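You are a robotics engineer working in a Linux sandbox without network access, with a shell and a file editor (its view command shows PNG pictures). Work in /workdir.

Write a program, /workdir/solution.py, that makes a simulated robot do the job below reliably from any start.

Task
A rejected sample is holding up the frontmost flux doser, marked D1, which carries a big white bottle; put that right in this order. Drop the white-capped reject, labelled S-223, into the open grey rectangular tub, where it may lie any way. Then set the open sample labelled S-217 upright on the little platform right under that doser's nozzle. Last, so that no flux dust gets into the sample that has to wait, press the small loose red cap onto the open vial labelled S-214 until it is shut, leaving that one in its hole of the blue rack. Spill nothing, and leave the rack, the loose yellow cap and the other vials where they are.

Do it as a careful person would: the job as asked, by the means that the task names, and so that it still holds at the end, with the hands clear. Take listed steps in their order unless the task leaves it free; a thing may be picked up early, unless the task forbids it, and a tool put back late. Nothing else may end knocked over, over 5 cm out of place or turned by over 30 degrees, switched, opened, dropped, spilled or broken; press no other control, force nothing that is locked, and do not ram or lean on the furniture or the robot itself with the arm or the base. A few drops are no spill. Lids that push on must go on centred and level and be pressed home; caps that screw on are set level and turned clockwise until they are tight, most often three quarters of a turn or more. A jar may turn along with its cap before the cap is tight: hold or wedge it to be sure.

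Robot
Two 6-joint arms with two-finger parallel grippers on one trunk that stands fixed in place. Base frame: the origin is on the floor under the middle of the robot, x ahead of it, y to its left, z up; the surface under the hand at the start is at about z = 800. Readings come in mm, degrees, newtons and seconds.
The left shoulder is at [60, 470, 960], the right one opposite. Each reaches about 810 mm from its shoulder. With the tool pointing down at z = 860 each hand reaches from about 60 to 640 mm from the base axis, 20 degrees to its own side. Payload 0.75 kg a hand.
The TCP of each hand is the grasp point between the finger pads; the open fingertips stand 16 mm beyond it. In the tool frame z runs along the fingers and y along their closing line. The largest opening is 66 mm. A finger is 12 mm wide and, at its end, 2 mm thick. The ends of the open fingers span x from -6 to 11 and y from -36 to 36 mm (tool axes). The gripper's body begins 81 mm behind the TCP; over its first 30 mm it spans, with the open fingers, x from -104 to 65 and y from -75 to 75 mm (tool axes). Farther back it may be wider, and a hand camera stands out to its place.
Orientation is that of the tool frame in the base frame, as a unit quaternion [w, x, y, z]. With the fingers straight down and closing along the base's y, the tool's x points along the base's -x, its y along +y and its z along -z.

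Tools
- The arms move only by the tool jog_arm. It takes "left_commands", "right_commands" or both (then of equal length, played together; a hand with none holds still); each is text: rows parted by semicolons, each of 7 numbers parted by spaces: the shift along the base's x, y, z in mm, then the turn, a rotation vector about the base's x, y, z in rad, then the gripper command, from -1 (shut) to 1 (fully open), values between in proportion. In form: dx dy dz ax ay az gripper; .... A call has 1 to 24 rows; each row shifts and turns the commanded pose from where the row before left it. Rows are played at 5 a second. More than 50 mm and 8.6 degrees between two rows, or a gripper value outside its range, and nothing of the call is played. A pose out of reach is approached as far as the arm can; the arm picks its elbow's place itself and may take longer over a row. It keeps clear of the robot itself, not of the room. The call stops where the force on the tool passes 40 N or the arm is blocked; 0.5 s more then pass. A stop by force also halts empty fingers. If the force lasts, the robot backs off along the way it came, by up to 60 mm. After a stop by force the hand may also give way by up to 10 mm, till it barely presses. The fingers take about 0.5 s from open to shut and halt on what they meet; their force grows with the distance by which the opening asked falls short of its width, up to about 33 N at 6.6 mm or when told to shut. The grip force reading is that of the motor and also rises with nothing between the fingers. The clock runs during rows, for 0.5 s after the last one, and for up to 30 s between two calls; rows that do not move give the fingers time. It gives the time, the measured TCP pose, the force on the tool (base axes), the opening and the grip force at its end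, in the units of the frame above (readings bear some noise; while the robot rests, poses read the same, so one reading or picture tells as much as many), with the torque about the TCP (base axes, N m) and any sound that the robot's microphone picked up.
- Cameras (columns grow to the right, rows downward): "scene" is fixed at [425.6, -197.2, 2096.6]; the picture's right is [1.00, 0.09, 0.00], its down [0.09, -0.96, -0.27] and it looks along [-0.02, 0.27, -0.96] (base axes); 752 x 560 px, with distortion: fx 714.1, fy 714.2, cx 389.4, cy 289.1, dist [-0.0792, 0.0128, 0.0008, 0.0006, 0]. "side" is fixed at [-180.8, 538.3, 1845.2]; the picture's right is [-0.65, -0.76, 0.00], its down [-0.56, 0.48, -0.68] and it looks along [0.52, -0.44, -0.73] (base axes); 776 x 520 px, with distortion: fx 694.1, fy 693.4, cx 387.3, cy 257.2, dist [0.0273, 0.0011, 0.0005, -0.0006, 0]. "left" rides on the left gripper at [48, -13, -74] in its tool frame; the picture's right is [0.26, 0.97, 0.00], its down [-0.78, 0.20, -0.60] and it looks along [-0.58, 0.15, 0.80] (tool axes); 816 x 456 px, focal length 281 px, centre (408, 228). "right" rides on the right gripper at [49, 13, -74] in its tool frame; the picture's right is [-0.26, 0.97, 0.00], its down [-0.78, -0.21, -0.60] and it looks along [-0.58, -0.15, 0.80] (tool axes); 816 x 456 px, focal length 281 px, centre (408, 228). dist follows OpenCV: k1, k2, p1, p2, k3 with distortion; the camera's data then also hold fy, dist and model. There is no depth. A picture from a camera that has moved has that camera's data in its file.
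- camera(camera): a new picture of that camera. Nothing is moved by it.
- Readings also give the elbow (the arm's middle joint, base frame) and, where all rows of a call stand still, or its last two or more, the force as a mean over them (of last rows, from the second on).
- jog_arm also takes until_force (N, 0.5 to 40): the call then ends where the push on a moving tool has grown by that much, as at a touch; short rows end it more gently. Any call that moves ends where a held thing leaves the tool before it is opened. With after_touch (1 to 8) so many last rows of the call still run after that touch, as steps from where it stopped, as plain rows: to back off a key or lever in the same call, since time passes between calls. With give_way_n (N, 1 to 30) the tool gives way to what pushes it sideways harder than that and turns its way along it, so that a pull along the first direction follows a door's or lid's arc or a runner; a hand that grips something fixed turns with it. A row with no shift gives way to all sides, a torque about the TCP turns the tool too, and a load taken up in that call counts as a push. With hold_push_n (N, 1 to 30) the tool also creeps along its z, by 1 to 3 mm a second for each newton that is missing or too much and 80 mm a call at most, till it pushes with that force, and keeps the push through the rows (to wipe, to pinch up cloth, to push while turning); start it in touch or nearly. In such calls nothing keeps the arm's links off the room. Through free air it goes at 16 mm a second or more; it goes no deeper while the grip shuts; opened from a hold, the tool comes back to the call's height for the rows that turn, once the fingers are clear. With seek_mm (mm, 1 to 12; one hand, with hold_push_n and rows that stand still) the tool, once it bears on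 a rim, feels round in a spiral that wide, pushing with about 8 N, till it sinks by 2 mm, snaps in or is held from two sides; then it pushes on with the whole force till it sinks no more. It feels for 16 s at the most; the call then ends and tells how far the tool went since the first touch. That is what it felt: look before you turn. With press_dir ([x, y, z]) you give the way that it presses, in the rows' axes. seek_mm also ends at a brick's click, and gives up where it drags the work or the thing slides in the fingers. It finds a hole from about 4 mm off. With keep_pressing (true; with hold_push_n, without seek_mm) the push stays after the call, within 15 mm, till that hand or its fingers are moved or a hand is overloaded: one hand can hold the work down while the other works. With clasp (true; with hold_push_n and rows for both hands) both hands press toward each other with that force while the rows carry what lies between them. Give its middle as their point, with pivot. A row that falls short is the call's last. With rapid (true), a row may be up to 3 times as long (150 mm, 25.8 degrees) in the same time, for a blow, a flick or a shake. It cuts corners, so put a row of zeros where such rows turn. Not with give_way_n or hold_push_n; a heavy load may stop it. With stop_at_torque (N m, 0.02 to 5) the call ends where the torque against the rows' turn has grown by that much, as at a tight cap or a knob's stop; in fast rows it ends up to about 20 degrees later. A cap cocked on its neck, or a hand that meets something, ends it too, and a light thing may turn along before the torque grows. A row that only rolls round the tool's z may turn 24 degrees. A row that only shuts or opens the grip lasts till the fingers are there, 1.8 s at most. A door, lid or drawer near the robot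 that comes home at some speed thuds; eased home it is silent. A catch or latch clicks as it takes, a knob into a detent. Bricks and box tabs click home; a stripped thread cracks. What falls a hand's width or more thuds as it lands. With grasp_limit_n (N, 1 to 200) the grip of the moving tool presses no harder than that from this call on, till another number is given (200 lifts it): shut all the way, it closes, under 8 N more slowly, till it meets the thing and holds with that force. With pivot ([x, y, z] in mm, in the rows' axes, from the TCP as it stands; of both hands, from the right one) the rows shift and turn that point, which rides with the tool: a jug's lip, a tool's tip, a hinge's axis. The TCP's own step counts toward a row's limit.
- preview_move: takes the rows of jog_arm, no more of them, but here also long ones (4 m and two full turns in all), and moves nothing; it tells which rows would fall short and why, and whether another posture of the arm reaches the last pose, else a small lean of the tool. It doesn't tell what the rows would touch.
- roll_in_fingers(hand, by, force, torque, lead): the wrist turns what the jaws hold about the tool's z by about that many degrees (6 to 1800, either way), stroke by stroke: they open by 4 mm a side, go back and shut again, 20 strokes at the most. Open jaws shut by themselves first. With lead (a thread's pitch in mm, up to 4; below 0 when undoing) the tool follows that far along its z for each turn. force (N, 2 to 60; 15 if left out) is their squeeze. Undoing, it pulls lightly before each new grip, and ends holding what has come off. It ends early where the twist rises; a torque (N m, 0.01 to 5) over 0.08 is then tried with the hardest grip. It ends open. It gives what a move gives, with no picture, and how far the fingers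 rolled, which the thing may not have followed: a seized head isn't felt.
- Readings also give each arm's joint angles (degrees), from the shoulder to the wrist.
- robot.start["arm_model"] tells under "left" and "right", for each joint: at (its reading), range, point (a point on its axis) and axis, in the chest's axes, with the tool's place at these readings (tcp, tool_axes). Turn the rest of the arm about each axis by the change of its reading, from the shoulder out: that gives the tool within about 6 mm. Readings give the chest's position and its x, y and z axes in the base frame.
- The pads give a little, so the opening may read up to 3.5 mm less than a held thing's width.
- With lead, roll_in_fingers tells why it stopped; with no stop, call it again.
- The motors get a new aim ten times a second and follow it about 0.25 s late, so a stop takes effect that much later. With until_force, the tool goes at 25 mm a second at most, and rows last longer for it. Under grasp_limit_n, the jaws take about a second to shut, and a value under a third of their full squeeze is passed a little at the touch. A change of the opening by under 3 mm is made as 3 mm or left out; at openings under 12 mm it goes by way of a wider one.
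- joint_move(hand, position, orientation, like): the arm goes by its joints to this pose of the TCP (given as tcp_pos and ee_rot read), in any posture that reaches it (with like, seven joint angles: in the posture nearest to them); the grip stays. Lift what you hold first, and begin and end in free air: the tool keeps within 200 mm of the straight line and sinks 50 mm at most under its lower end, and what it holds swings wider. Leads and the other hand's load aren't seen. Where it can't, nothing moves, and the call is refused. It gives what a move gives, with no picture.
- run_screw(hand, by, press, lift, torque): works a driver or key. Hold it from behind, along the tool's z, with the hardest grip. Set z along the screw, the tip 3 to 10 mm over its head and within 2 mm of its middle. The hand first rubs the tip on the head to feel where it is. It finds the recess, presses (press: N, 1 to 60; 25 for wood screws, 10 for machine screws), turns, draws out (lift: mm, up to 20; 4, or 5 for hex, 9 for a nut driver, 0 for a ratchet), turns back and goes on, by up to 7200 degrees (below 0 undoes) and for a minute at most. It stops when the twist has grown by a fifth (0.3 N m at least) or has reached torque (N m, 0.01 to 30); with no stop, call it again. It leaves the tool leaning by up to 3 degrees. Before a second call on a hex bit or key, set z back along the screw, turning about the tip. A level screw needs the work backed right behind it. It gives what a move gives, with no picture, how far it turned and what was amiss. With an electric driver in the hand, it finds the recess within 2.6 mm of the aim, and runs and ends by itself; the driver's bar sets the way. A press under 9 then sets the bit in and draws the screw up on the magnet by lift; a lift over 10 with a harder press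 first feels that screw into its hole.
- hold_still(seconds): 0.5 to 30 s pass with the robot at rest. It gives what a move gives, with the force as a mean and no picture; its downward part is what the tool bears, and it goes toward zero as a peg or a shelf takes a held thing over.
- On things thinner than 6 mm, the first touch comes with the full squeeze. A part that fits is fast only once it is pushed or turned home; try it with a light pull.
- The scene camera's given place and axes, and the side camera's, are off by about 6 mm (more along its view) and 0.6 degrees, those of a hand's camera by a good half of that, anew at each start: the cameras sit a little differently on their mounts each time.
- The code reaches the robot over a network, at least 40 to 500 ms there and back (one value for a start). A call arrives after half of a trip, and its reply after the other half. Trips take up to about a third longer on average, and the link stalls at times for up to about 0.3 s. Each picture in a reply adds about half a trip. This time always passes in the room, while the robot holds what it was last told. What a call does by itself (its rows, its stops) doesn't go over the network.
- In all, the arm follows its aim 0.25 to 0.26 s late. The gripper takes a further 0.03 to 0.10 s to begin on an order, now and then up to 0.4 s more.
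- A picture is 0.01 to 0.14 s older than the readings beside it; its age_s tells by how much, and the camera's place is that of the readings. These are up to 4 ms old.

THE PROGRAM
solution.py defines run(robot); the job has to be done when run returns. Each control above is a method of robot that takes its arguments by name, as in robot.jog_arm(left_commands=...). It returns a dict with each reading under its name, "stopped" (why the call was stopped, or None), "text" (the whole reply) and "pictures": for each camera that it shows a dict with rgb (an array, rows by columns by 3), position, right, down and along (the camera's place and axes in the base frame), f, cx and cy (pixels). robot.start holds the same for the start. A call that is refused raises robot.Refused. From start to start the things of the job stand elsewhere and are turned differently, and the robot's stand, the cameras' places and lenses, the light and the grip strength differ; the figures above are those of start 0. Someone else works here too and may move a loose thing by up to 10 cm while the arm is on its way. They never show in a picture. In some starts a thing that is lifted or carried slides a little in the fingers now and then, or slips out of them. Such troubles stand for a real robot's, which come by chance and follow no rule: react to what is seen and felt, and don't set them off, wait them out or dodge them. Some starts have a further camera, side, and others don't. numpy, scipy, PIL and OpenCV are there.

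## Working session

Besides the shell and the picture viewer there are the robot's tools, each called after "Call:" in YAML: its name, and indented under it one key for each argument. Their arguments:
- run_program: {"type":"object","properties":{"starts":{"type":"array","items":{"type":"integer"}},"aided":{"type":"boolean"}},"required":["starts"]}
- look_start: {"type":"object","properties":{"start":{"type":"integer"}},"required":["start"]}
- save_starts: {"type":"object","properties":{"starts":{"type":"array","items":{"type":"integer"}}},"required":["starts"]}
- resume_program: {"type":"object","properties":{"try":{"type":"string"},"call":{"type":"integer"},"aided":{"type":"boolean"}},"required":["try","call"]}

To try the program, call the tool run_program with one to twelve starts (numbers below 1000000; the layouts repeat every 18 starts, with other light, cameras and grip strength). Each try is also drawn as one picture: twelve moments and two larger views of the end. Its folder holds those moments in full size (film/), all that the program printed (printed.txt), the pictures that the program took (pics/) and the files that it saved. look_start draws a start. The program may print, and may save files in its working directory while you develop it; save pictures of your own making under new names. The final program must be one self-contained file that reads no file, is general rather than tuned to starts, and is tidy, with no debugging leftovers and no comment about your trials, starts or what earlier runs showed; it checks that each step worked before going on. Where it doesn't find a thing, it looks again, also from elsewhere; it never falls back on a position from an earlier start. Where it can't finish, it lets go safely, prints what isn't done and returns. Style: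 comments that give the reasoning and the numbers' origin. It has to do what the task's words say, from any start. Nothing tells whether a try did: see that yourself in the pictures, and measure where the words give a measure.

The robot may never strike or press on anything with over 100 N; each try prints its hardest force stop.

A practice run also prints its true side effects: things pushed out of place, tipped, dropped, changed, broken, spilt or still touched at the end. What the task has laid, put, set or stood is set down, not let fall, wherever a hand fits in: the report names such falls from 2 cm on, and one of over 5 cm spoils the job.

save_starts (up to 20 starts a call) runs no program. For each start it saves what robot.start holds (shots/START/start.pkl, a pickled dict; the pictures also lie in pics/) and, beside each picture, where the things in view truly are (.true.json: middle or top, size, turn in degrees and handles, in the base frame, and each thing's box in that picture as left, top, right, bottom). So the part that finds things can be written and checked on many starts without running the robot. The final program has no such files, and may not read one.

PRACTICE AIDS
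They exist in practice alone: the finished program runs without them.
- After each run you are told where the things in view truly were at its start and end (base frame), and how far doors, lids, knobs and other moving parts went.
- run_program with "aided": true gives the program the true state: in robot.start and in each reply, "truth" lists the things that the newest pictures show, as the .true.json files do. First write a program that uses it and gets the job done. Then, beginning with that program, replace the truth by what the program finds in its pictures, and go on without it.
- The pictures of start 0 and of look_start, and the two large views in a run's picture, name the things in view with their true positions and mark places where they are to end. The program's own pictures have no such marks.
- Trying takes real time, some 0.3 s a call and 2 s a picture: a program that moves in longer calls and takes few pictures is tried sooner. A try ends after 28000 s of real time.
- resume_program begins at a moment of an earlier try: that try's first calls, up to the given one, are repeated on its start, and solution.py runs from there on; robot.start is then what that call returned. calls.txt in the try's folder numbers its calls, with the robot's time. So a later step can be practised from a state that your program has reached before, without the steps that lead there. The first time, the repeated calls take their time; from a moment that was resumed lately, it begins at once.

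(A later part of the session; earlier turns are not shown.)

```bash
s=s.replace('''            if self.snapped or stopped or self.force[2] > most:''','''            if self.snapped or stopped or self.force[2] > most or self.in_room(place)[2] < spot[2] - 6:''')
s=s.replace('''harder step by step, till something snaps or the
        force reads `most`.''','''harder step by step, till something snaps,
        the force reads `most` or what is pushed gives way.''')
a=s.index("    def grip(self")
s=s[:a]+'''    def open(self, opening, rows=3):
        self.opening, self.held = opening, None
        self.send([self.command] * rows)

    def grasp(self, name, foot, width, height):
        """Shut the fingers on an upright round thing that stands on this point; they centre it."""
        held = Held(name, width, height, self.in_hand(foot) * [1, 0, 1], self.axes.T @ UP)
        self.open(width + 8, 2)  # first most of the way, so that they do not knock it
        self.open(0, 4)
        self.held = held
        self.check_hold()

    def check_hold(self):
        """The fingers must stand apart by the held thing's width; their pads give by up to 3.5 mm."""
        if self.held and not -5 < self.gap - self.held.width < 2:
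            name = self.held.name
            self.open(self.held.width + 20)
            raise Again("%s is not in the fingers" % name)
'''
open('src/d_arm.py','w').write(s)

s=open('src/c_find.py').read()
a=s.index("def find_rack"); b=s.index("def rack_holes")
s=s[:a]+'''def find_rack(picture):
    """(middle of its top, yaw of its long side) of the blue patch that has the rack's size, or None.
    One end of it may lie outside the picture."""
    mask = (picture.layers["blue"] > 0.22).astype(np.uint8)
    for contour in cv2.findContours(mask, cv2.RETR_EXTERNAL, cv2.CHAIN_APPROX_SIMPLE)[0]:
        if cv2.contourArea(contour) < 500:
            continue
        top = picture.on_plane(contour, BENCH_Z + RACK_H)
        middle, (length, width), yaw = cv2.minAreaRect(top[:, :2].astype(np.float32))
        middle = at_height(middle, BENCH_Z + RACK_H)
        if abs(length - RACK_W) < abs(width - RACK_W):
            length, width, yaw = width, length, yaw + 90
        cut = ((contour[:, 0] == 0) | (contour[:, 0] == np.array(mask.shape[::-1]) - 1)).any(1)
        if cut.any() and RACK_PITCH < length < RACK_L:
            middle += heading(yaw) * np.sign((top[cut].mean(0) - middle) @ heading(yaw)) * (RACK_L - length) / 2
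            length = RACK_L
        # Seen at a slant, its sides add to the patch.
        if -10 < length - RACK_L < 35 and -10 < width - RACK_W < 35:
            return middle, yaw
    return None


'''+s[b:]
s=s.replace('''    """Several rims at once, from the first one's middle."""
    outline = Outline(full=0.25)
    for middle in middles - middles[0]:''','''    """Several rims at once, with their middles at these places from the origin."""
    outline = Outline(full=0.25)
    for middle in middles:''')
a=s.index("def find_loose_cap"); b=s.index("def white_cap_outline")
s=s[:a]+'''def find_caps(picture, colour, z):
    """The middles of the small round caps of this colour whose tops are at this height, the clearest first."""
    found = []
    for middle, size in picture.blobs(colour, 0.28, z):
        # Blur makes a bright patch on a dark ground look some 6 mm wider.
        if abs(size - 2 * CAP_R - 6) < 8:
            near = middle + grid(span(4, 0.5), span(4, 0.5), [0])
            scores = cap_outline(picture.pos - middle, colour).scores(picture, near, 2.5)
            found.append((scores.max(), near[scores > scores.max() - 0.02].mean(0)))
    return [middle for score, middle in sorted(found, key=lambda f: -f[0]) if score > 0.7]


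'''+s[b:]
open('src/c_find.py','w').write(s)
E
cat > src/e_job.py <<'E'


# ---------------------------------------------------------------------------
# The job
# ---------------------------------------------------------------------------
SIDE_PITCH = 25.0  # the hand then passes 19 mm under the doser's barrel, and its camera 19 mm over the bench
CAP_PITCH = 65.0  # steep enough for the hand's camera to clear the bench and the rack's vials
FINGERTIP = np.array([4.5, 0.0, 16.0])  # the middle of the fingers' ends, in tool axes
FINGER_EDGE = np.array([8.3, 0.0, 16.0])  # their lowest point while the hand leans
PARKING = {"left": (230, 520, 1150), "right": (230, -520, 1150)}  # beside the bench, out of the cameras' way
ATTEMPTS = 6


class Job:
    def __init__(self, robot):
        self.robot = robot
        self.left, self.right = Arm(robot, "left"), Arm(robot, "right")
        self.room, self.machine = Room(), None
        self.spot_machine(Picture(robot.start["pictures"]["scene"]))
        # Where things were last seen: the middles of the tub's opening, of rims and of the cap's top.
        self.tub = self.tub_yaw = self.sample = self.cap = self.waiting = self.rims = None
        self.cap_is_on = self.sample_is_set = False

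    # --- looking round ---

    def look(self, arm):
        return arm.look(self.machine.yaw if self.machine else 0.0)

    def back_out(self, arm):
        while arm.way_out:
            arm.slide(arm.way_out.pop(), 8)

    def park(self, arm):
        self.back_out(arm)
        parked = pose_of(PARKING[arm.hand], 0, arm.held.pitch if arm.held else 90)  # nothing held is tipped
        if arm.held:
            parked[0] += 130 * np.cos(np.radians(parked[4]))  # so that the wrist has room
        if np.abs(arm.here - parked).max() > 15:
            arm.travel(self.room, parked)

    def views(self):
        """Pictures of the bench: from the fixed cameras first, then from the empty hands held over it."""
        for camera in ("scene", "side"):
            if camera in self.robot.start["pictures"]:
                picture = Picture(self.robot.camera(camera=camera)["pictures"][camera])
                keep(picture)  # DBG
                yield picture
        for arm, side in ((self.left, 1), (self.right, -1)):
            if not arm.held:
                for y in (260, 40):
                    arm.travel(self.room, pose_of((300, side * y, 1130), -side * 20, 97))
                    yield self.look(arm)
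                self.park(arm)

    def survey(self, *needed):
        """Find the loose things anew, with both arms out of the way."""
        self.park(self.left)
        self.park(self.right)
        # The rack comes before S-217, whose rim looks like those in the rack.
        spotters = {"the tub": self.spot_tub, "the rack": self.spot_rack, "S-214": self.spot_waiting,
                    "S-217": self.spot_sample, "the red cap": self.spot_cap}
        for picture in self.views():
            if self.machine or self.spot_machine(picture):
                self.machine.adopt(picture)
                spotters = {name: spot for name, spot in spotters.items() if not spot(picture)}
            note("survey: missing", list(spotters), "tub", self.tub, self.tub_yaw, "sample", self.sample, "cap", self.cap, "waiting", self.waiting)  # DBG
            missing = [name for name in needed if name in spotters]
            if not missing:
                self.park(self.left)
                self.park(self.right)
                return
        raise Stuck("cannot find " + " and ".join(missing))

    def spot_machine(self, picture):
        self.machine = find_machine(picture)
        if self.machine:
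            self.room.put_machine(self.machine)
        return self.machine is not None

    def spot_tub(self, picture):
        score, middle, yaw = find_tub(picture, self.machine.bench_places(3, TUB_H, 25))
        if score > 0.65:
            self.tub, self.tub_yaw = middle, yaw
            self.room.put("tub", middle, yaw, TUB_L, TUB_W, BENCH_Z + TUB_H)
        return score > 0.65

    def spot_rack(self, picture):
        rack = find_rack(picture)
        if rack:
            self.room.put("rack", *rack, RACK_L, RACK_W, BENCH_Z + RACK_FLOOR + VIAL_H + CAP_LID)
        return rack is not None

    def spot_sample(self, picture):
        """S-217 is the one open vial that stands on the bench itself."""
        if "rack" not in self.room.boxes:
            return False
        places = self.machine.bench_places(2, VIAL_H, 10)
        score, rim = find_rims(picture, places[self.room.distance(places - UP * 30, ["sample"]) > 8], 1)[0]
        if score > 0.65:
            self.sample = rim
            self.room.put("sample", rim, 0, 2 * VIAL_R, 2 * VIAL_R, BENCH_Z + VIAL_H)
        return score > 0.65

    def spot_cap(self, picture):
        caps = [cap for cap in find_caps(picture, "red", BENCH_Z + CAP_H)
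                if self.machine.free_bench(cap[None], 10)[0] and self.room.distance(cap[None])[0] > 8]
        if caps:
            self.cap = caps[0]
        return bool(caps) or self.cap_is_on

    def spot_waiting(self, picture):
        """The samples stand in the rack's front row, with the blanks behind them. S-214 is the
        one that is open, or on which the red cap has been laid."""
        rack = find_rack(picture)
        if rack is None:
            return False
        middle, yaw = rack
        holes = at_height(middle, BENCH_Z + RACK_FLOOR + VIAL_H) + rack_holes(yaw)
        places = (holes[:, None] + grid(span(7.5, 1.5), span(7.5, 1.5), [0])).reshape(-1, 3)
        rims = [rim for score, rim in find_rims(picture, places, 6) if score > 0.65]
        caps = [cap - UP * CAP_LID for cap in find_caps(picture, "red", holes[0, 2] + CAP_LID)
                if np.linalg.norm(holes - cap, axis=1).min() < 14]
        back = heading(yaw + 90) * np.sign(heading(yaw + 90) @ heading(self.machine.yaw))
        front = [vial for vial in caps or rims if (vial - middle) @ back < 0]
        if front and rims:
            self.waiting, self.rims, self.cap_is_on = front[0], np.array(rims), bool(caps)
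        return bool(front and rims)

    def sight(self, arm, outline_from, place, least, name, extra=5.0, needed=True):
        """Fix the hand's position on a thing that should be at this place, and return the picture.

        It is only looked for as far off as the readings' error can explain, or `extra` mm more:
        beyond that it has been moved, and the fixed camera has to tell where to.
        """
        picture = self.look(arm)
        reach = 2.5 * arm.spread() + extra
        share, found = locate(picture, outline_from, place, reach, min(reach, 18))
        note("  sight", name, share, found - place, "reach %.0f" % reach)  # DBG
        if share > least and np.linalg.norm(found - place) < reach:
            arm.fix(picture, found - place)
        elif needed:
            arm.unsettle(8, 0.3)
            raise Again("%s is not seen where it was" % name)
        return picture

    def gauge(self, arm, picture, outline_from, searches, least):
        """Measure by its top how the held thing sits: it shifts as the fingers shut, and may slide
        or turn between them. Searches: (mm, degrees), tried in turn."""
        held = arm.held
        for reach, lean in searches:
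            upright = Rotation.align_vectors([arm.axes @ held.axis], [UP])[0].as_matrix()
            share, top, turn = locate_leaning(picture, outline_from, arm.in_room(held.top), reach, upright, arm.axes[:, 1], lean)
            axis = arm.axes.T @ turn[:, 2]
            note("  gauge", share, "top", arm.in_hand(top) - held.top, "lean", float(np.degrees(np.arcsin(np.cross(held.axis, axis)[1]))))  # DBG
            if share > least:
                held.foot, held.axis = arm.in_hand(top) - axis * held.height, axis
                return True
        return False

    def set_down(self, arm, wanted=lambda spot: True):
        """Stand what the arm holds on the nearest free and wanted spot of the bench."""
        self.back_out(arm)
        held = arm.held
        spots = self.machine.to_world(grid(np.arange(-440, -279, 40), np.arange(-640, 41, 40), [BENCH_Z]))
        spots = spots[self.room.distance(spots + UP * 30) > 50]
        if self.cap is not None and held.name != "the red cap":
            spots = spots[np.linalg.norm(spots - self.cap, axis=1) > 90]
        for spot in spots[np.argsort(np.linalg.norm(spots - arm.tcp, axis=1))]:
            azimuths = span(120, 10)
            plans = [[held.upright(spot + UP * up, azimuth) for up in (0, 25, 55)] for azimuth in azimuths]
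            free, (down, hover, above) = arm.best(self.room, plans, ["bench"], 0.02 * np.abs(azimuths - arm.pose[3]), gap=56)
            if free > 24 and wanted(spot):
                break
        else:
            raise Stuck("there is no free spot for %s" % held.name)
        note("set down", down)  # DBG
        arm.travel(self.room, hover)
        arm.way_out = [above]
        arm.slide(shifted(down, -UP * 8), 3, touch=True)  # past any error of height, so that it stands
        arm.relax()
        arm.open(56, 4)
        self.back_out(arm)

    # --- at the doser ---

    def fix_on_doser(self, least, with_reject=False, **how):
        return self.sight(self.left, lambda eye: doser_outline(eye, with_reject), self.machine.origin, least, "D1", **how)

    def doser_azimuth(self, height, pitch):
        """The direction from which the arm has most room to reach a vial in the cup at this height."""
        seat = self.machine.origin + UP * (SEAT_Z + height)
        plans = [[pose_of(seat - heading(azimuth) * back + UP * up, azimuth, pitch) for back, up in ((4, 0), (4, 21), (50, 21))]
                 for azimuth in np.arange(0, 61, 2.5) + self.machine.yaw]
        free, plan = self.left.best(self.room, plans, DOSER_PARTS, enough=50, fingers=False)
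        note("doser plan", free, plan[0])  # DBG
        if free < 5:
            raise Stuck("D1 is out of reach")
        return plan[0, 3]

    def view_doser(self):
        """Look at the doser from 130 mm off, well clear of it whatever the readings' error."""
        arm = self.left
        arm.open(arm.OPEN, 1)
        views = [[pose_of(self.machine.origin + UP * 1055 - heading(azimuth) * 130, azimuth, SIDE_PITCH)]
                 for azimuth in np.arange(10, 70, 5) + self.machine.yaw]
        arm.travel(self.room, arm.best(self.room, views, enough=60)[1][0])
        return self.fix_on_doser(0.55, extra=25)

    def stands_in_cup(self, picture, outline_from, height, least):
        """Whether the picture shows a vial's top where it is when the vial stands in the cup, whose
        bore leaves it 3 mm of play."""
        expected = self.machine.origin + UP * (SEAT_Z + height)
        share, top = locate(picture, outline_from, expected, 10)
        note("  in cup", share, top - expected)  # DBG
        return share > least and apart(top, expected) < 7 and abs(top[2] - expected[2]) < 3

    # --- step 1: the reject ---

    def take_reject(self):
        arm, seat, height = self.left, self.machine.origin + UP * SEAT_Z, VIAL_H + CAP_LID
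        self.view_doser()
        azimuth = self.doser_azimuth(40, SIDE_PITCH)
        grasp = pose_of(seat + UP * 40 - heading(azimuth) * 4, azimuth, SIDE_PITCH)
        outside = shifted(grasp, -heading(azimuth) * 50)
        arm.travel(self.room, outside)
        if not self.stands_in_cup(self.fix_on_doser(0.4, True), white_cap_outline, height, 0.6):
            raise Again("S-223 does not stand under the nozzle")
        arm.way_out = [outside]
        arm.slide(grasp)
        self.fix_on_doser(0.25, True, needed=False)
        arm.settle(1.5)
        arm.grasp("S-223", seat, 2 * VIAL_R, height)
        # The cup is 14.5 mm deep and the nozzle is 25 mm over the cap: the lift has to end in between.
        arm.way_out = [shifted(outside, UP * 19), shifted(grasp, UP * 19)]
        lifted = 0.0
        for _ in range(4):
            arm.slide(shifted(arm.here, UP * (18.5 - lifted)), 6)
            picture = self.fix_on_doser(0.2, needed=False)
            share, top = locate(picture, white_cap_outline, arm.in_room(arm.held.top), 15)
            if share > 0.65:
                arm.held.foot = arm.in_hand(top) - arm.held.axis * height
            lifted = arm.in_room(arm.held.foot)[2] - SEAT_Z
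            note("  lifted", share, float(lifted), arm.held.foot, truly(arm, "rejected sample vial", seat))  # DBG
            if lifted > 16:
                break
        arm.way_out = [shifted(arm.here, UP * (19.5 - lifted) - heading(azimuth) * 50)]
        self.back_out(arm)

    def drop_reject(self):
        arm = self.left
        outward = bearing(self.tub - arm.link.shoulder)
        options = grid(outward + span(60, 10), [90, 80, 70, 60])

        def plan(azimuth, pitch):
            """A view with the tub beside the vial in the picture; one into the opening, past the
            vial's foot; over the opening; and down till the foot is 10 mm inside."""
            return [aimed(self.tub, azimuth, pitch, [0, 85, 95])] + [
                aimed(self.tub + UP * up - heading(azimuth) * back, azimuth, 40, arm.held.foot)
                for up, back in ((22, 40), (18, 0), (-10, 0))]

        awkward = (90 - options[:, 1]) * 0.2 + np.abs(options[:, 0] - outward - 30) * 0.05
        free, (view, peek, hover, low) = arm.best(self.room, [plan(*o) for o in options], ["tub"], awkward, enough=40)
        note("tub plan", free, view)  # DBG
        arm.travel(self.room, view)
        self.sight(arm, lambda eye: tub_outline(eye, self.tub_yaw), self.tub, 0.5, "the tub")
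        arm.follow(np.r_[between(arm.here, shifted(peek, UP * 30), 25, 6), eased(shifted(peek, UP * 30), peek, 12)])
        picture = self.look(arm)
        note("  peek", *(lambda r: (r[0], r[1] - self.tub))(locate(picture, lambda eye: tub_outline(eye, self.tub_yaw), self.tub, 10)))  # DBG
        arm.way_out = [shifted(hover, UP * 20)]
        arm.follow(np.r_[eased(arm.here, hover, 12), eased(hover, low, 12)])
        note("  low", truly(arm, "rejected sample vial", self.tub), truly(arm, "reject tub", self.tub))  # DBG
        arm.open(arm.OPEN, 4)

    def remove_reject(self):
        self.survey("the tub")
        if not self.left.held:
            self.take_reject()
        self.drop_reject()

    # --- step 2: S-217 ---

    def vial_grasp(self, rim, pitch, enough=25.0):
        """(clearance, poses) of the best grasp 14 mm under this rim, and of the way down to it."""
        azimuths = span(120, 5)
        plans = [[pose_of(rim + UP * (up - 14) - heading(azimuth) * 4 * (pitch < 45), azimuth, pitch) for up in (0, 25, 55)]
                 for azimuth in azimuths]
        awkward = 0.02 * np.abs(azimuths - bearing(rim - self.left.link.shoulder))
        return self.left.best(self.room, plans, ["sample", "bench"], awkward, enough, gap=56)

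    def take_sample(self, plan):
        arm = self.left
        grasp, _, above = plan
        arm.open(56, 1)
        arm.travel(self.room, aimed(self.sample, grasp[3], max(grasp[4], 50), [0, 0, 90]))
        self.sight(arm, rim_outline, self.sample, 0.6, "S-217")
        arm.slide(above)
        self.sight(arm, rim_outline, self.sample, 0.4, "S-217")
        arm.way_out = [above]
        arm.slide(grasp)
        arm.settle(1.5, 4)
        arm.grasp("S-217", at_height(self.sample, BENCH_Z), 2 * VIAL_R, VIAL_H)
        del self.room.boxes["sample"]
        self.back_out(arm)

    def fetch_sample(self):
        """Take S-217 from the side, as the doser needs. Where the tub or the panel is in the way
        of that, first move it to a free spot with a grasp from above."""
        for _ in range(3):
            self.survey("the tub", "S-217")
            free, plan = self.vial_grasp(self.sample, SIDE_PITCH, 35)
            note("side plan", free, plan[0])  # DBG
            if free > 18:
                return self.take_sample(plan)
            free, plan = max((self.vial_grasp(self.sample, pitch) for pitch in (90, 75, 60)), key=lambda g: min(g[0], 15))
            note("steep plan", free, plan[0])  # DBG
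            if free < 0:
                break
            self.take_sample(plan)
            self.gauge(self.left, self.look(self.left), rim_outline, [(12, 10)], 0.8)
            self.set_down(self.left, lambda spot: self.vial_grasp(spot + UP * VIAL_H, SIDE_PITCH, 45)[0] > 40)
        raise Stuck("there is no room to take S-217")

    def seat_sample(self):
        """The vial has to pass between the cup's edge and the nozzle, with 6 mm to spare above and
        below, and then down into a bore that is 3 mm wider on each side."""
        arm, held, seat = self.left, self.left.held, self.machine.origin + UP * SEAT_Z
        azimuth = self.doser_azimuth(48, held.pitch)

        def over_seat(height, back=0.0):
            return held.upright(seat + UP * height - heading(azimuth) * back, azimuth)

        def foot_from_seat():
            self.gauge(arm, self.fix_on_doser(0.25, needed=False), rim_outline, [(8, 5), (22, 25)], 0.7)
            note("  miss", arm.in_room(held.foot) - seat, truly(arm, "sample vial", seat))  # DBG
            return arm.in_room(held.foot) - seat

        arm.travel(self.room, over_seat(21, 70))
        self.fix_on_doser(0.35, extra=15)
        for _ in range(8):
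            arm.slide(over_seat(21, 45), 8)
            arm.way_out = []
            if abs(foot_from_seat()[2] - 21) > 4:
                continue
            if not 10 < held.pitch < 31:  # beyond that the hand meets the barrel, or the arm the mixer
                self.set_down(arm)
                raise Again("S-217 has turned in the fingers")
            arm.way_out = [over_seat(21, 45), over_seat(21)]
            # Stopping just short lets the joints go on in the same direction, which keeps them exact.
            arm.slide(over_seat(21, 1.5), 8)
            if np.hypot(*foot_from_seat()[:2]) > 4.5:
                continue
            arm.follow(np.r_[between(arm.here, over_seat(17), 1.5, 1), eased(over_seat(17), over_seat(-4), 4)], touch=True)
            if foot_from_seat()[2] < 5:
                break
            arm.slide(over_seat(20), 6)  # it stands on the cup's edge
        else:
            raise Again("S-217 does not go into the cup")
        arm.relax()
        arm.open(50, 4)
        self.sample_is_set = True
        arm.way_out = [shifted(arm.here, UP * 4 - heading(azimuth) * 55)]
        self.back_out(arm)
        return self.fix_on_doser(0.3)

    def set_sample(self):
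        if self.sample_is_set:
            picture = self.view_doser()
        else:
            if not self.left.held:
                self.fetch_sample()
            picture = self.seat_sample()
        if not self.stands_in_cup(picture, rim_outline, VIAL_H, 0.55):
            raise Again("S-217 is not seen under the nozzle")

    # --- step 3: the cap ---

    def take_cap(self):
        arm = self.right
        options = grid(np.arange(-60, 91, 5), [CAP_PITCH, 78, 90])
        plans = [[aimed(at_height(self.cap, BENCH_Z + up), azimuth, pitch, FINGERTIP) for up in (2, 22, 70)] for azimuth, pitch in options]
        awkward = np.abs(options[:, 0] - bearing(self.cap - arm.link.shoulder)) * 0.05 + (options[:, 1] - CAP_PITCH) * 2
        free, (grasp, hover, view) = arm.best(self.room, plans, ["bench"], awkward, gap=56)
        note("cap plan", free, grasp)  # DBG
        if free < -5:
            raise Stuck("there is no room to take the red cap")
        arm.open(56, 1)
        arm.travel(self.room, view)
        self.sight(arm, cap_outline, self.cap, 0.7, "the red cap")
        arm.slide(hover)
        self.sight(arm, cap_outline, self.cap, 0.7, "the red cap")
        arm.way_out = [view]
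        arm.slide(shifted(grasp, UP * 5), 6)
        arm.settle(1.2)
        # The cap is only 8 mm high, so the fingertips go down onto the bench. Then the push is
        # taken off them, so that they can slide shut.
        arm.slide(shifted(grasp, -UP * 4), 4, touch=True)
        arm.send([arm.q + 0.3 * arm.resting(arm.q) + 0.7 * arm.lag(arm.q, np.array([1, 0, 0, 1, 0, 1])) * [0, 1, 1, 0, 1, 0]] * 2)
        self.sight(arm, cap_outline, self.cap, 0.7, "the red cap")
        arm.grasp("the red cap", at_height(self.cap, BENCH_Z), 2 * CAP_R, CAP_H)
        note("  cap in hand", arm.held.top, "F", arm.force)  # DBG
        self.back_out(arm)

    def rack_azimuth(self, pitch):
        """Diagonally to the rack's rows the fingers pass between the neighbouring vials."""
        options = self.machine.yaw + np.array([45, 35, 55, 25, 0, -45, 90])
        plans = [[aimed(self.waiting + UP * up, azimuth, pitch, FINGERTIP) for up in (55, -5)] for azimuth in options]
        free, plan = self.right.best(self.room, plans, ["rack"], np.arange(len(options)) * 2, gap=46)
        note("rack plan", free, plan[1])  # DBG
        if free < 5:
            raise Stuck("S-214 is out of reach")
        return plan[0, 3]

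    def fix_on_rack(self):
        """One rim could be taken for its neighbour, 42 mm on, but the pattern of them all cannot."""
        arm = self.right
        arm.travel(self.room, aimed(self.waiting + UP * 85, self.rack_azimuth(CAP_PITCH), CAP_PITCH, FINGERTIP))
        self.sight(arm, lambda eye: rims_outline(eye, self.rims - self.waiting), self.waiting, 0.6, "the rack", extra=20)

    def lay_cap_on(self):
        """Let the cap go just over the rim. From up to 2.5 mm off it drops into place by itself."""
        arm, held, rim = self.right, self.right.held, self.waiting
        azimuth = self.rack_azimuth(held.pitch)

        def over_rim(height):
            return held.upright(rim + UP * height, azimuth)

        arm.travel(self.room, over_rim(45))
        self.sight(arm, rim_outline, rim, 0.6, "S-214")
        arm.way_out = [arm.pose]
        arm.slide(over_rim(25), 6)
        picture = self.sight(arm, rim_outline, rim, 0.4, "S-214")
        before = held.foot
        self.gauge(arm, picture, cap_outline, [(6, 10), (12, 25)], 0.7)
        note("  cap gauge", truly(arm, "vial cap", rim))  # DBG
        # Along the line of sight the picture tells no more than the grasp did, unless the cap has slid.
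        if np.linalg.norm(held.foot - before) < 3.5:
            held.foot = held.foot + (before - held.foot) * [0.5, 0, 0.5]
        aim = np.zeros(3)
        for _ in range(5):
            arm.slide(shifted(over_rim(5), aim), 6)
            arm.settle(0.8, 4, tries=4)
            note(" settled", truly(arm, "vial cap", rim), truly(arm, "sample vial", rim))  # DBG
            arm.slide(shifted(over_rim(-4), aim), 3, touch=True)
            miss = arm.in_room(held.foot) - rim
            note(" down", miss, truly(arm, "vial cap", rim), truly(arm, "sample vial", rim))  # DBG
            if np.hypot(miss[0], miss[1]) < 1.7 and miss[2] < 1.5:
                break
            aim -= 0.7 * (miss + UP * 2)
        arm.open(44, 4)
        self.cap_is_on = True
        arm.slide(over_rim(25))

    def see_cap_on(self):
        """(whether it lies level and centred, the middle of its top) of the cap on S-214."""
        expected = self.waiting + UP * (CAP_LID + 0.5)
        picture = self.look(self.right)
        share, top = locate(picture, cap_outline, expected, 6)
        note("  cap lies", share, top - expected, truly(self.right, "vial cap", expected))  # DBG
        if share > 0.78 and apart(top, expected) < 3.5 and abs(top[2] - expected[2]) < 2.5:
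            return True, top
        caps = [cap for cap, size in picture.blobs("red", 0.28, expected[2]) if size > 25 and apart(cap, expected) < 15]
        if not caps:
            self.cap_is_on = False
            raise Again("the cap has not stayed on S-214")
        return False, caps[0]

    def press_cap(self):
        """Press the cap's middle with the shut fingertips; it snaps home at about 22 N."""
        arm, rim = self.right, self.waiting
        azimuth, pitch = arm.pose[3:]

        def over(point, place=FINGER_EDGE):
            return aimed(point, azimuth, pitch, place)

        for most in (30, 36, 36, None):
            level, top = self.see_cap_on()
            arm.way_out = [over(rim + UP * 55)]
            if not level:  # pressing would push it into the vial's mouth, so take it off to lay it anew
                arm.open(50)
                arm.slide(over(at_height(top, rim[2] - 3), FINGERTIP), 4)
                arm.grasp("the red cap", top - UP * CAP_H, 2 * CAP_R, CAP_H)
                self.cap_is_on = arm.snapped = False
                raise Again("the cap lies askew")
            if arm.snapped:
                return
            if most:
                arm.open(0)
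                arm.slide(over(top + UP * 5), 6)
                arm.settle(1.2, 4, tries=4)
                arm.slide(over(top - UP * 3), 3, touch=True)
                arm.press(FINGER_EDGE, most)
                arm.slide(over(rim + UP * 28))
                arm.open(50)
        raise Stuck("the cap does not snap on")

    def shut_waiting(self):
        arm = self.right
        if arm.held:
            self.survey("S-214")
        else:
            self.survey("S-214", "the red cap")
            arm.open(56, 1)
            self.fix_on_rack()
            if not self.cap_is_on:
                self.take_cap()
        if arm.held:
            self.lay_cap_on()
        else:
            arm.slide(aimed(self.waiting + UP * 28, *arm.pose[3:], FINGER_EDGE))
        self.press_cap()

    # --- the whole ---

    def attempt(self, step):
        for _ in range(ATTEMPTS):
            try:
                return step()
            except Again as trouble:
                reason = str(trouble)
                note("AGAIN", reason, self.left.gap, self.right.gap)  # DBG
        raise Stuck(reason)

    def withdraw(self, arm):
        """Stand down what the hand still holds, and take it out of the way."""
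        if arm.held:
            self.set_down(arm)
        self.park(arm)


def run(robot):
    job = Job(robot)
    job.left.anchor()
    job.right.anchor()
    steps = [("drop S-223 into the tub", job.remove_reject), ("set S-217 under D1's nozzle", job.set_sample),
             ("shut S-214 with the red cap", job.shut_waiting)]
    try:
        while steps:
            job.attempt(steps[0][1])
            del steps[0]
        print("Done.")
    except (Stuck, robot.Refused) as trouble:
        print("Stopped: %s. Not done: %s." % (trouble, "; ".join(name for name, _ in steps)))
    for arm in (job.left, job.right):
        try:
            job.attempt(lambda: job.withdraw(arm))
        except (Stuck, robot.Refused) as trouble:
            print("The %s arm stays where it is: %s." % (arm.hand, trouble))
E
python3 - <<'E'
s=open('/workdir/src/c_find.py').read()
s=s.replace('''def rack_holes(middle, yaw):
    return middle + grid(''','''def rack_holes(yaw):
    """The holes' middles, from the rack's."""
    return grid(''')
open('/workdir/src/c_find.py','w').write(s)
s=open('/workdir/src/b_see.py').read()
s=s.replace('''def locate_leaning(picture, outline_from, guess, reach, axis, lean):
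    """Like locate, for a thing that may lean about that level axis by up to so many degrees.
    Also returns the turn that takes it from upright to how it is."""''','''def locate_leaning(picture, outline_from, guess, reach, expected, axis, lean):
    """Like locate, for a thing that may be turned from the expected turn about that axis, by up
    to `lean` degrees. Also returns the turn that takes it from upright to how it is."""''')
s=s.replace("np.radians(span(lean, 5))[:, None] * axis).as_matrix():","np.radians(span(lean, 5))[:, None] * axis).as_matrix() @ expected:")
open('/workdir/src/b_see.py','w').write(s)
s=open('/workdir/src/z_debug.py').read()
s=s.replace("shift=arm.shift, turn=arm.turn,","errors=arm.errors, q=arm.q, held=arm.held and (arm.held.foot, arm.held.axis),")
s=s.replace("'views', 'sight')","'views', 'sight', 'foot_from_seat')")
open('/workdir/src/z_debug.py','w').write(s)
E
python3 tools/build.py; python3 -m pyflakes solution.py 2>&1 | head; cat tools/fake.py | head -60
```

```text
python3.13: No module named pyflakes
exec(open('/workdir/tools/dev.py').read())
import solution
solution.keep=lambda *a,**k:None
class Fake:
    def __init__(s,n): s.start=start(n)
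    def camera(s,camera): return s.start
```

```bash
cd /workdir && ls && wc -l src/* && cat src/a_geom.py src/b_see.py
```

```text
old
pics
runs
shots
solution.py
src
start0
tools
view
   56 src/a_geom.py
  266 src/b_see.py
  245 src/c_find.py
  549 src/d_arm.py
  547 src/e_job.py
   33 src/z_debug.py
 1696 total
import numpy as np
import cv2
from scipy.sparse.csgraph import dijkstra
from scipy.spatial.transform import Rotation

# ---------------------------------------------------------------------------
# Sizes of the things, in mm. Heights are above the floor.
# ---------------------------------------------------------------------------
BENCH_Z = 800.0
VIAL_R, VIAL_H = 15.5, 62.0
CAP_R, CAP_H, CAP_LID = 18.3, 7.8, 2.6  # lid: how far a shut cap's top lies over the vial's rim
TUB_L, TUB_W, TUB_H = 85.0, 70.0, 112.0
RACK_L, RACK_W, RACK_H, RACK_PITCH, RACK_FLOOR = 174.0, 86.0, 43.0, 42.0, 4.0
SEAT_Z, CUP_TOP, NOZZLE_TIP = 995.0, 1009.5, 1084.4  # a vial stands in a cup on the doser's platform

UP = np.array([0.0, 0.0, 1.0])


def about(axis, angle):
    """Rotation matrices about x, y or z (0, 1, 2) for one angle or an array of angles."""
    angle = np.asarray(angle, float)
    i, j = (axis + 1) % 3, (axis + 2) % 3
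    m = np.zeros(angle.shape + (3, 3))
    m[..., axis, axis] = 1
    m[..., i, i] = m[..., j, j] = np.cos(angle)
    m[..., j, i] = np.sin(angle)
    m[..., i, j] = -np.sin(angle)
    return m


def heading(degrees):
    """The level unit vector of that compass direction (0 is ahead, 90 is left)."""
    a = np.radians(degrees)
    return np.stack([np.cos(a), np.sin(a), np.zeros_like(a)], -1)


def bearing(vector):
    return float(np.degrees(np.arctan2(vector[1], vector[0])))


def at_height(point, z):
    return np.array([point[0], point[1], z], float)


def apart(a, b):
    """Distance on the level."""
    return float(np.hypot(a[0] - b[0], a[1] - b[1]))


def grid(*axes):
    return np.stack(np.meshgrid(*axes, indexing="ij"), -1).reshape(-1, len(axes)).astype(float)


def span(half, step):
    n = int(half / step)
    return np.arange(-n, n + 1) * float(step)


# ---------------------------------------------------------------------------
# Pictures, and outlines that are fitted to them
# ---------------------------------------------------------------------------
class Picture:
    def __init__(self, data):
        self.rgb = np.asarray(data["rgb"])
        self.pos = np.array(data["position"], float)
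        u, _, v = np.linalg.svd(np.c_[data["right"], data["down"], data["along"]])
        self.axes = u @ v
        self.focal = np.array([data["f"], data.get("fy", data["f"])], float)
        self.centre = np.array([data["cx"], data["cy"]], float)
        self.dist = np.array(data.get("dist", np.zeros(5)), float)
        soft = cv2.GaussianBlur(self.rgb.astype(np.float32), (0, 0), 0.7)
        r, g, b = np.moveaxis(soft, 2, 0)
        # Logarithms and ratios do not change with the exposure. The added
        # constants keep the grain of nearly black parts from looking like edges.
        self.layers = {
            "grey": np.log(soft.mean(2) + 25),
            "red": (r - np.maximum(g, b)) / (r + 30),
            "green": (g - np.maximum(r, b)) / (g + 30),
            "blue": (b - np.maximum(r, g)) / (b + 30),
            "yellow": (np.minimum(r, g) - b) / (np.maximum(r, g) + 30),
        }

    def project(self, points):
        c = (np.asarray(points) - self.pos) @ self.axes
        xy = c[..., :2] / np.maximum(c[..., 2:], 1.0)
        if self.dist.any():
            k1, k2, p1, p2, k3 = self.dist
            x, y = np.clip(xy[..., 0], -1.2, 1.2), np.clip(xy[..., 1], -1.2, 1.2)
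            rr = x * x + y * y
            k = 1 + rr * (k1 + rr * (k2 + rr * k3))
            xy = np.stack([x * k + 2 * p1 * x * y + p2 * (rr + 2 * x * x),
                           y * k + 2 * p2 * x * y + p1 * (rr + 2 * y * y)], -1)
        return xy * self.focal + self.centre

    def rays(self, pixels):
        xy = (np.asarray(pixels, float).reshape(-1, 1, 2) - self.centre) / self.focal
        xy = cv2.undistortPoints(xy, np.eye(3), self.dist)[:, 0]
        return np.c_[xy, np.ones(len(xy))] @ self.axes.T

    def on_plane(self, pixels, z):
        rays = self.rays(pixels)
        return self.pos + rays * ((z - self.pos[2]) / np.minimum(rays[:, 2:], -1e-3))

    def mm_per_pixel(self, point):
        return float(np.linalg.norm(point - self.pos) / self.focal[0])

    def sample(self, layer, pixels):
        """Values of a layer at these pixels; NaN outside the picture."""
        flat = np.asarray(pixels, np.float32).reshape(-1, 2)
        n = len(flat)
        flat = np.pad(flat, ((0, -n % 1024), (0, 0))).reshape(-1, 1024, 2)  # remap limits a side's length
        out = cv2.remap(self.layers[layer], flat, None, cv2.INTER_LINEAR, borderValue=np.nan)
        return out.ravel()[:n].reshape(np.shape(pixels)[:-1])

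    def blobs(self, layer, least, z):
        """(middle, diameter) of each patch of a colour, taken to lie level at height z."""
        mask = (self.layers[layer] > least).astype(np.uint8)
        found = []
        for contour in cv2.findContours(mask, cv2.RETR_EXTERNAL, cv2.CHAIN_APPROX_NONE)[0]:
            if len(contour) < 10:
                continue
            hull = self.on_plane(cv2.convexHull(contour), z)
            m = cv2.moments(hull[:, :2].astype(np.float32))
            if m["m00"] > 20:
                middle = np.array([m["m10"] / m["m00"], m["m01"] / m["m00"], z])
                found.append((middle, 2 * np.sqrt(m["m00"] / np.pi) + self.mm_per_pixel(middle)))
        return found

    def true_turn(self, bench_yaw):
        """The turn that takes the camera's axes as read to its true ones, or None.

        Nearly all straight edges of the machine run along the bench's three axes, so
        the plane through the camera and such an edge contains one of those axes.
        """
        grey = np.sqrt(cv2.cvtColor(self.rgb, cv2.COLOR_RGB2GRAY) / 255.0)
        lines = cv2.createLineSegmentDetector().detect((grey * 255).astype(np.uint8))[0]
        if lines is None:
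            return None
        lines = lines[:, 0]
        length = np.linalg.norm(lines[:, 2:] - lines[:, :2], axis=1)
        lines, length = lines[length > 18], length[length > 18]
        if len(lines) < 20:
            return None
        bench = about(2, np.radians(bench_yaw))
        normals = np.cross(self.rays(lines[:, :2]), self.rays(lines[:, 2:])) @ bench
        normals /= np.linalg.norm(normals, axis=1, keepdims=True)
        noise = np.hypot(0.45 / length, 0.002)  # half a pixel over the edge's length
        steps = np.radians(span(7.5, 1.25))
        turns = Rotation.from_rotvec(grid(steps, steps, steps)).as_matrix()
        misfit = np.abs(turns @ normals.T).min(1)
        votes = np.exp(-0.5 * (misfit / np.hypot(noise, 0.012)) ** 2) @ np.minimum(length, 80)
        turn = turns[votes.argmax()]
        for slack in (0.012, 0.008, 0.004, 0.002, 0, 0):
            n = normals @ turn.T
            axis = np.abs(n).argmin(1)
            error, slope = n[np.arange(len(n)), axis], np.cross(n, np.eye(3)[axis])
            sigma = np.hypot(noise, slack)
            weighted = slope.T / (sigma * (1 + (error / sigma / 1.5) ** 2)) ** 2
            information = weighted @ slope + np.eye(3) * 400
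            turn = Rotation.from_rotvec(-np.linalg.solve(information, weighted @ error)).as_matrix() @ turn
        if np.sqrt(np.diag(np.linalg.inv(information))).max() > np.radians(0.6):
            return None
        return bench @ turn @ bench.T


# Kinds of edge: brighter inside than outside, a thin bright line, or a step either way.
STEP, RIDGE, EITHER = 0, 1, 2


class Outline:
    """Points on a thing's edges, from its origin, each with the direction out of the thing."""

    def __init__(self, layer="grey", full=0.25):
        self.layer, self.full = layer, full  # full: the contrast of a clear edge
        self.points, self.along, self.out = np.zeros((3, 0, 3))
        self.kind, self.turn = np.zeros(0, int), np.eye(3)

    def add(self, points, along, out, kind):
        self.points = np.r_[self.points, points]
        self.along = np.r_[self.along, np.broadcast_to(along, points.shape)]
        self.out = np.r_[self.out, np.broadcast_to(out, points.shape)]
        self.kind = np.r_[self.kind, np.full(len(points), kind)]
        return self

    def line(self, a, b, out, n, kind=STEP):
        a, b = np.array(a, float), np.array(b, float)
        points = a + (b - a) * (np.arange(n)[:, None] + 0.5) / n
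        return self.add(points, (b - a) / np.linalg.norm(b - a), out, kind)

    def arc(self, radius, z, n, kind=STEP, middle=0.0, half=180.0, out=None):
        angles = middle + half * ((np.arange(n) + 0.5) * 2 / n - 1)
        radial = heading(angles)
        return self.add(radial * radius + UP * z, heading(angles + 90), radial if out is None else out, kind)

    def flanks(self, radius, z0, z1, n, eye, kind=STEP):
        """Both sides of an upright cylinder as seen from eye (given from the origin)."""
        half = np.degrees(np.arccos(min(radius / max(np.hypot(eye[0], eye[1]), 1e-6), 1)))
        for out in heading(bearing(eye) + np.array([-half, half])):
            self.line(out * radius + UP * z0, out * radius + UP * z1, out, n, kind)
        return self

    def drum(self, radius, z0, z1, n, eye):
        """The silhouette of an upright cylinder as seen from above."""
        level = max(np.hypot(eye[0], eye[1]), radius)
        half = np.degrees(np.arccos(radius / level))
        self.arc(radius, z1, round(n * (1 - half / 180)), STEP, bearing(eye) + 180, 180 - half)
        return self.arc(radius, z0, round(n * half / 180), STEP, bearing(eye), half)

    def band(self, r0, r1, z0, z1, n, eye):
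        """Both edges of a ring of that section: at each point, the two corners that stand out."""
        angles = np.arange(n) * 360 / n
        radial = heading(angles)
        middle = radial * (r0 + r1) / 2 + UP * (z0 + z1) / 2
        view = middle - eye
        outward, upward = -view[:, 2:], (view * radial).sum(1, keepdims=True)
        corner = radial * np.sign(outward) * (r1 - r0) / 2 + UP * np.sign(upward) * (z1 - z0) / 2
        out = (radial * outward + UP * upward) / np.hypot(outward, upward)
        for side in (-1, 1):
            self.add(middle + side * corner, heading(angles + 90), side * out, STEP)
        return self

    def turned(self, turn):
        self.points, self.along, self.out = (v @ turn.T for v in (self.points, self.along, self.out))
        self.turn = turn @ self.turn
        return self

    def pixels(self, picture, place):
        """The points in the picture, and the unit normals there that point outward."""
        points = self.points + place
        uv = picture.project(points)
        tangent = picture.project(points + self.along * 0.2) - uv
        normal = tangent[:, ::-1] * [1, -1]
        normal /= np.linalg.norm(normal, axis=1, keepdims=True) + 1e-12
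        outward = ((picture.project(points + self.out * 0.2) - uv) * normal).sum(1, keepdims=True)
        return uv, np.where(outward < 0, -normal, normal)

    def response(self, picture, uv, normal, width):
        """Edge contrast at the pixels uv (..., points, 2), sampled width pixels to each side."""
        inner = picture.sample(self.layer, uv - normal * width)
        outer = picture.sample(self.layer, uv + normal * width)
        value = np.where(self.kind == EITHER, np.abs(inner - outer), inner - outer)
        if (self.kind == RIDGE).any():
            ridge = 2 * picture.sample(self.layer, uv) - inner - outer - np.abs(inner - outer) / 2
            value = np.where(self.kind == RIDGE, ridge, value)
        return np.nan_to_num(value) / self.full

    def scores(self, picture, places, width=1.8):
        """For each place, the share of the outline that the picture shows there."""
        normal = self.pixels(picture, places.mean(0))[1]
        parts = []
        for chunk in np.array_split(places, len(places) // 4000 + 1):
            uv = picture.project(chunk[:, None] + self.points)
            parts.append(np.clip(self.response(picture, uv, normal, width), -0.5, 1).mean(1))
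        return np.concatenate(parts)

    def refine(self, picture, place, free=np.eye(3), spins=(), reach=(4, 3, 2, 1.5), width=1.5):
        """Shift the outline along the free directions, and turn it about the spins, onto the
        nearest edges. Returns the share of its points that then lie on an edge, and its place."""
        place, spins = np.array(place, float), np.radians(np.reshape(spins, (-1, 3)))
        for pixels in reach:
            uv, normal = self.pixels(picture, place)
            offsets = span(pixels, 0.25)
            value = self.response(picture, uv + offsets[:, None, None] * normal, normal, width)
            best = (value * (1 - 0.3 * (offsets[:, None] / pixels) ** 2)).argmax(0)
            near = np.abs(offsets[:, None] - offsets[best]) <= 0.75
            best = np.where(near, value, -np.inf).argmax(0)
            error, strength = offsets[best], np.clip(value[best, np.arange(len(best))], 0, 1)
            moves = [*free, *(np.cross(spin, self.points) for spin in spins)]  # of 1 mm or 1 degree
            slope = np.stack([((picture.project(self.points + place + d) - uv) * normal).sum(1) for d in moves], 1)
            step = np.zeros(len(moves))
            for scale in (pixels, pixels / 2, 0.8, 0.6):
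                weighted = slope.T * strength / (1 + ((error - slope @ step) / scale) ** 2) ** 2
                step = np.linalg.solve(weighted @ slope + np.eye(len(moves)) * 0.02, weighted @ error)
            place += step[:len(free)] @ free
            self.turned(Rotation.from_rotvec(step[len(free):] @ spins).as_matrix())
        return float(np.mean(strength * (np.abs(error - slope @ step) < 1.2))), place


def peaks(places, scores, spacing, count):
    """The best places that lie at least spacing apart, as (score, place)."""
    found, scores = [], scores.copy()
    for _ in range(count):
        k = scores.argmax()
        found.append((float(scores[k]), places[k]))
        scores[np.linalg.norm(places[:, :2] - places[k, :2], axis=1) < spacing] = -1
    return found


def locate(picture, outline_from, guess, reach, rise=None):
    """(share of the outline seen, origin) of a thing within reach of the guess, and within
    rise of its height. outline_from(eye) gives its outline as seen from there."""
    outline = outline_from(picture.pos - guess)
    view = guess + outline.points.mean(0) - picture.pos
    distance = np.linalg.norm(view)
    across = heading(bearing(view) + 90)
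    frame = np.array([view / distance, across, np.cross(view / distance, across)])
    step = max(2 * distance / picture.focal[0], reach / 40)
    shifts = grid(span(reach, min(0.02 * distance, reach)), span(reach, step), span(reach, step)) @ frame
    places = guess + shifts[np.abs(shifts[:, 2]) <= (rise or reach)]
    fits = []
    for _, place in peaks(places, outline.scores(picture, places), 0.02 * distance, 4):
        for _ in range(2):
            share, place = outline_from(picture.pos - place).refine(picture, place)
        fits.append((share, place))
    return max(fits, key=lambda fit: fit[0])


def locate_leaning(picture, outline_from, guess, reach, expected, axis, lean):
    """Like locate, for a thing that may be turned from the expected turn about that axis, by up
    to `lean` degrees. Also returns the turn that takes it from upright to how it is."""
    def leaning(turn):
        return lambda eye: outline_from(turn.T @ eye).turned(turn)

    fits = []
    for turn in Rotation.from_rotvec(np.radians(span(lean, 5))[:, None] * axis).as_matrix() @ expected:
        share, place = locate(picture, leaning(turn), guess, reach)
        for _ in range(2):
            outline = leaning(turn)(picture.pos - place)
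            share, place = outline.refine(picture, place, spins=axis)
            turn = outline.turn
        fits.append((share, place, turn))
    return max(fits, key=lambda fit: fit[0])
```

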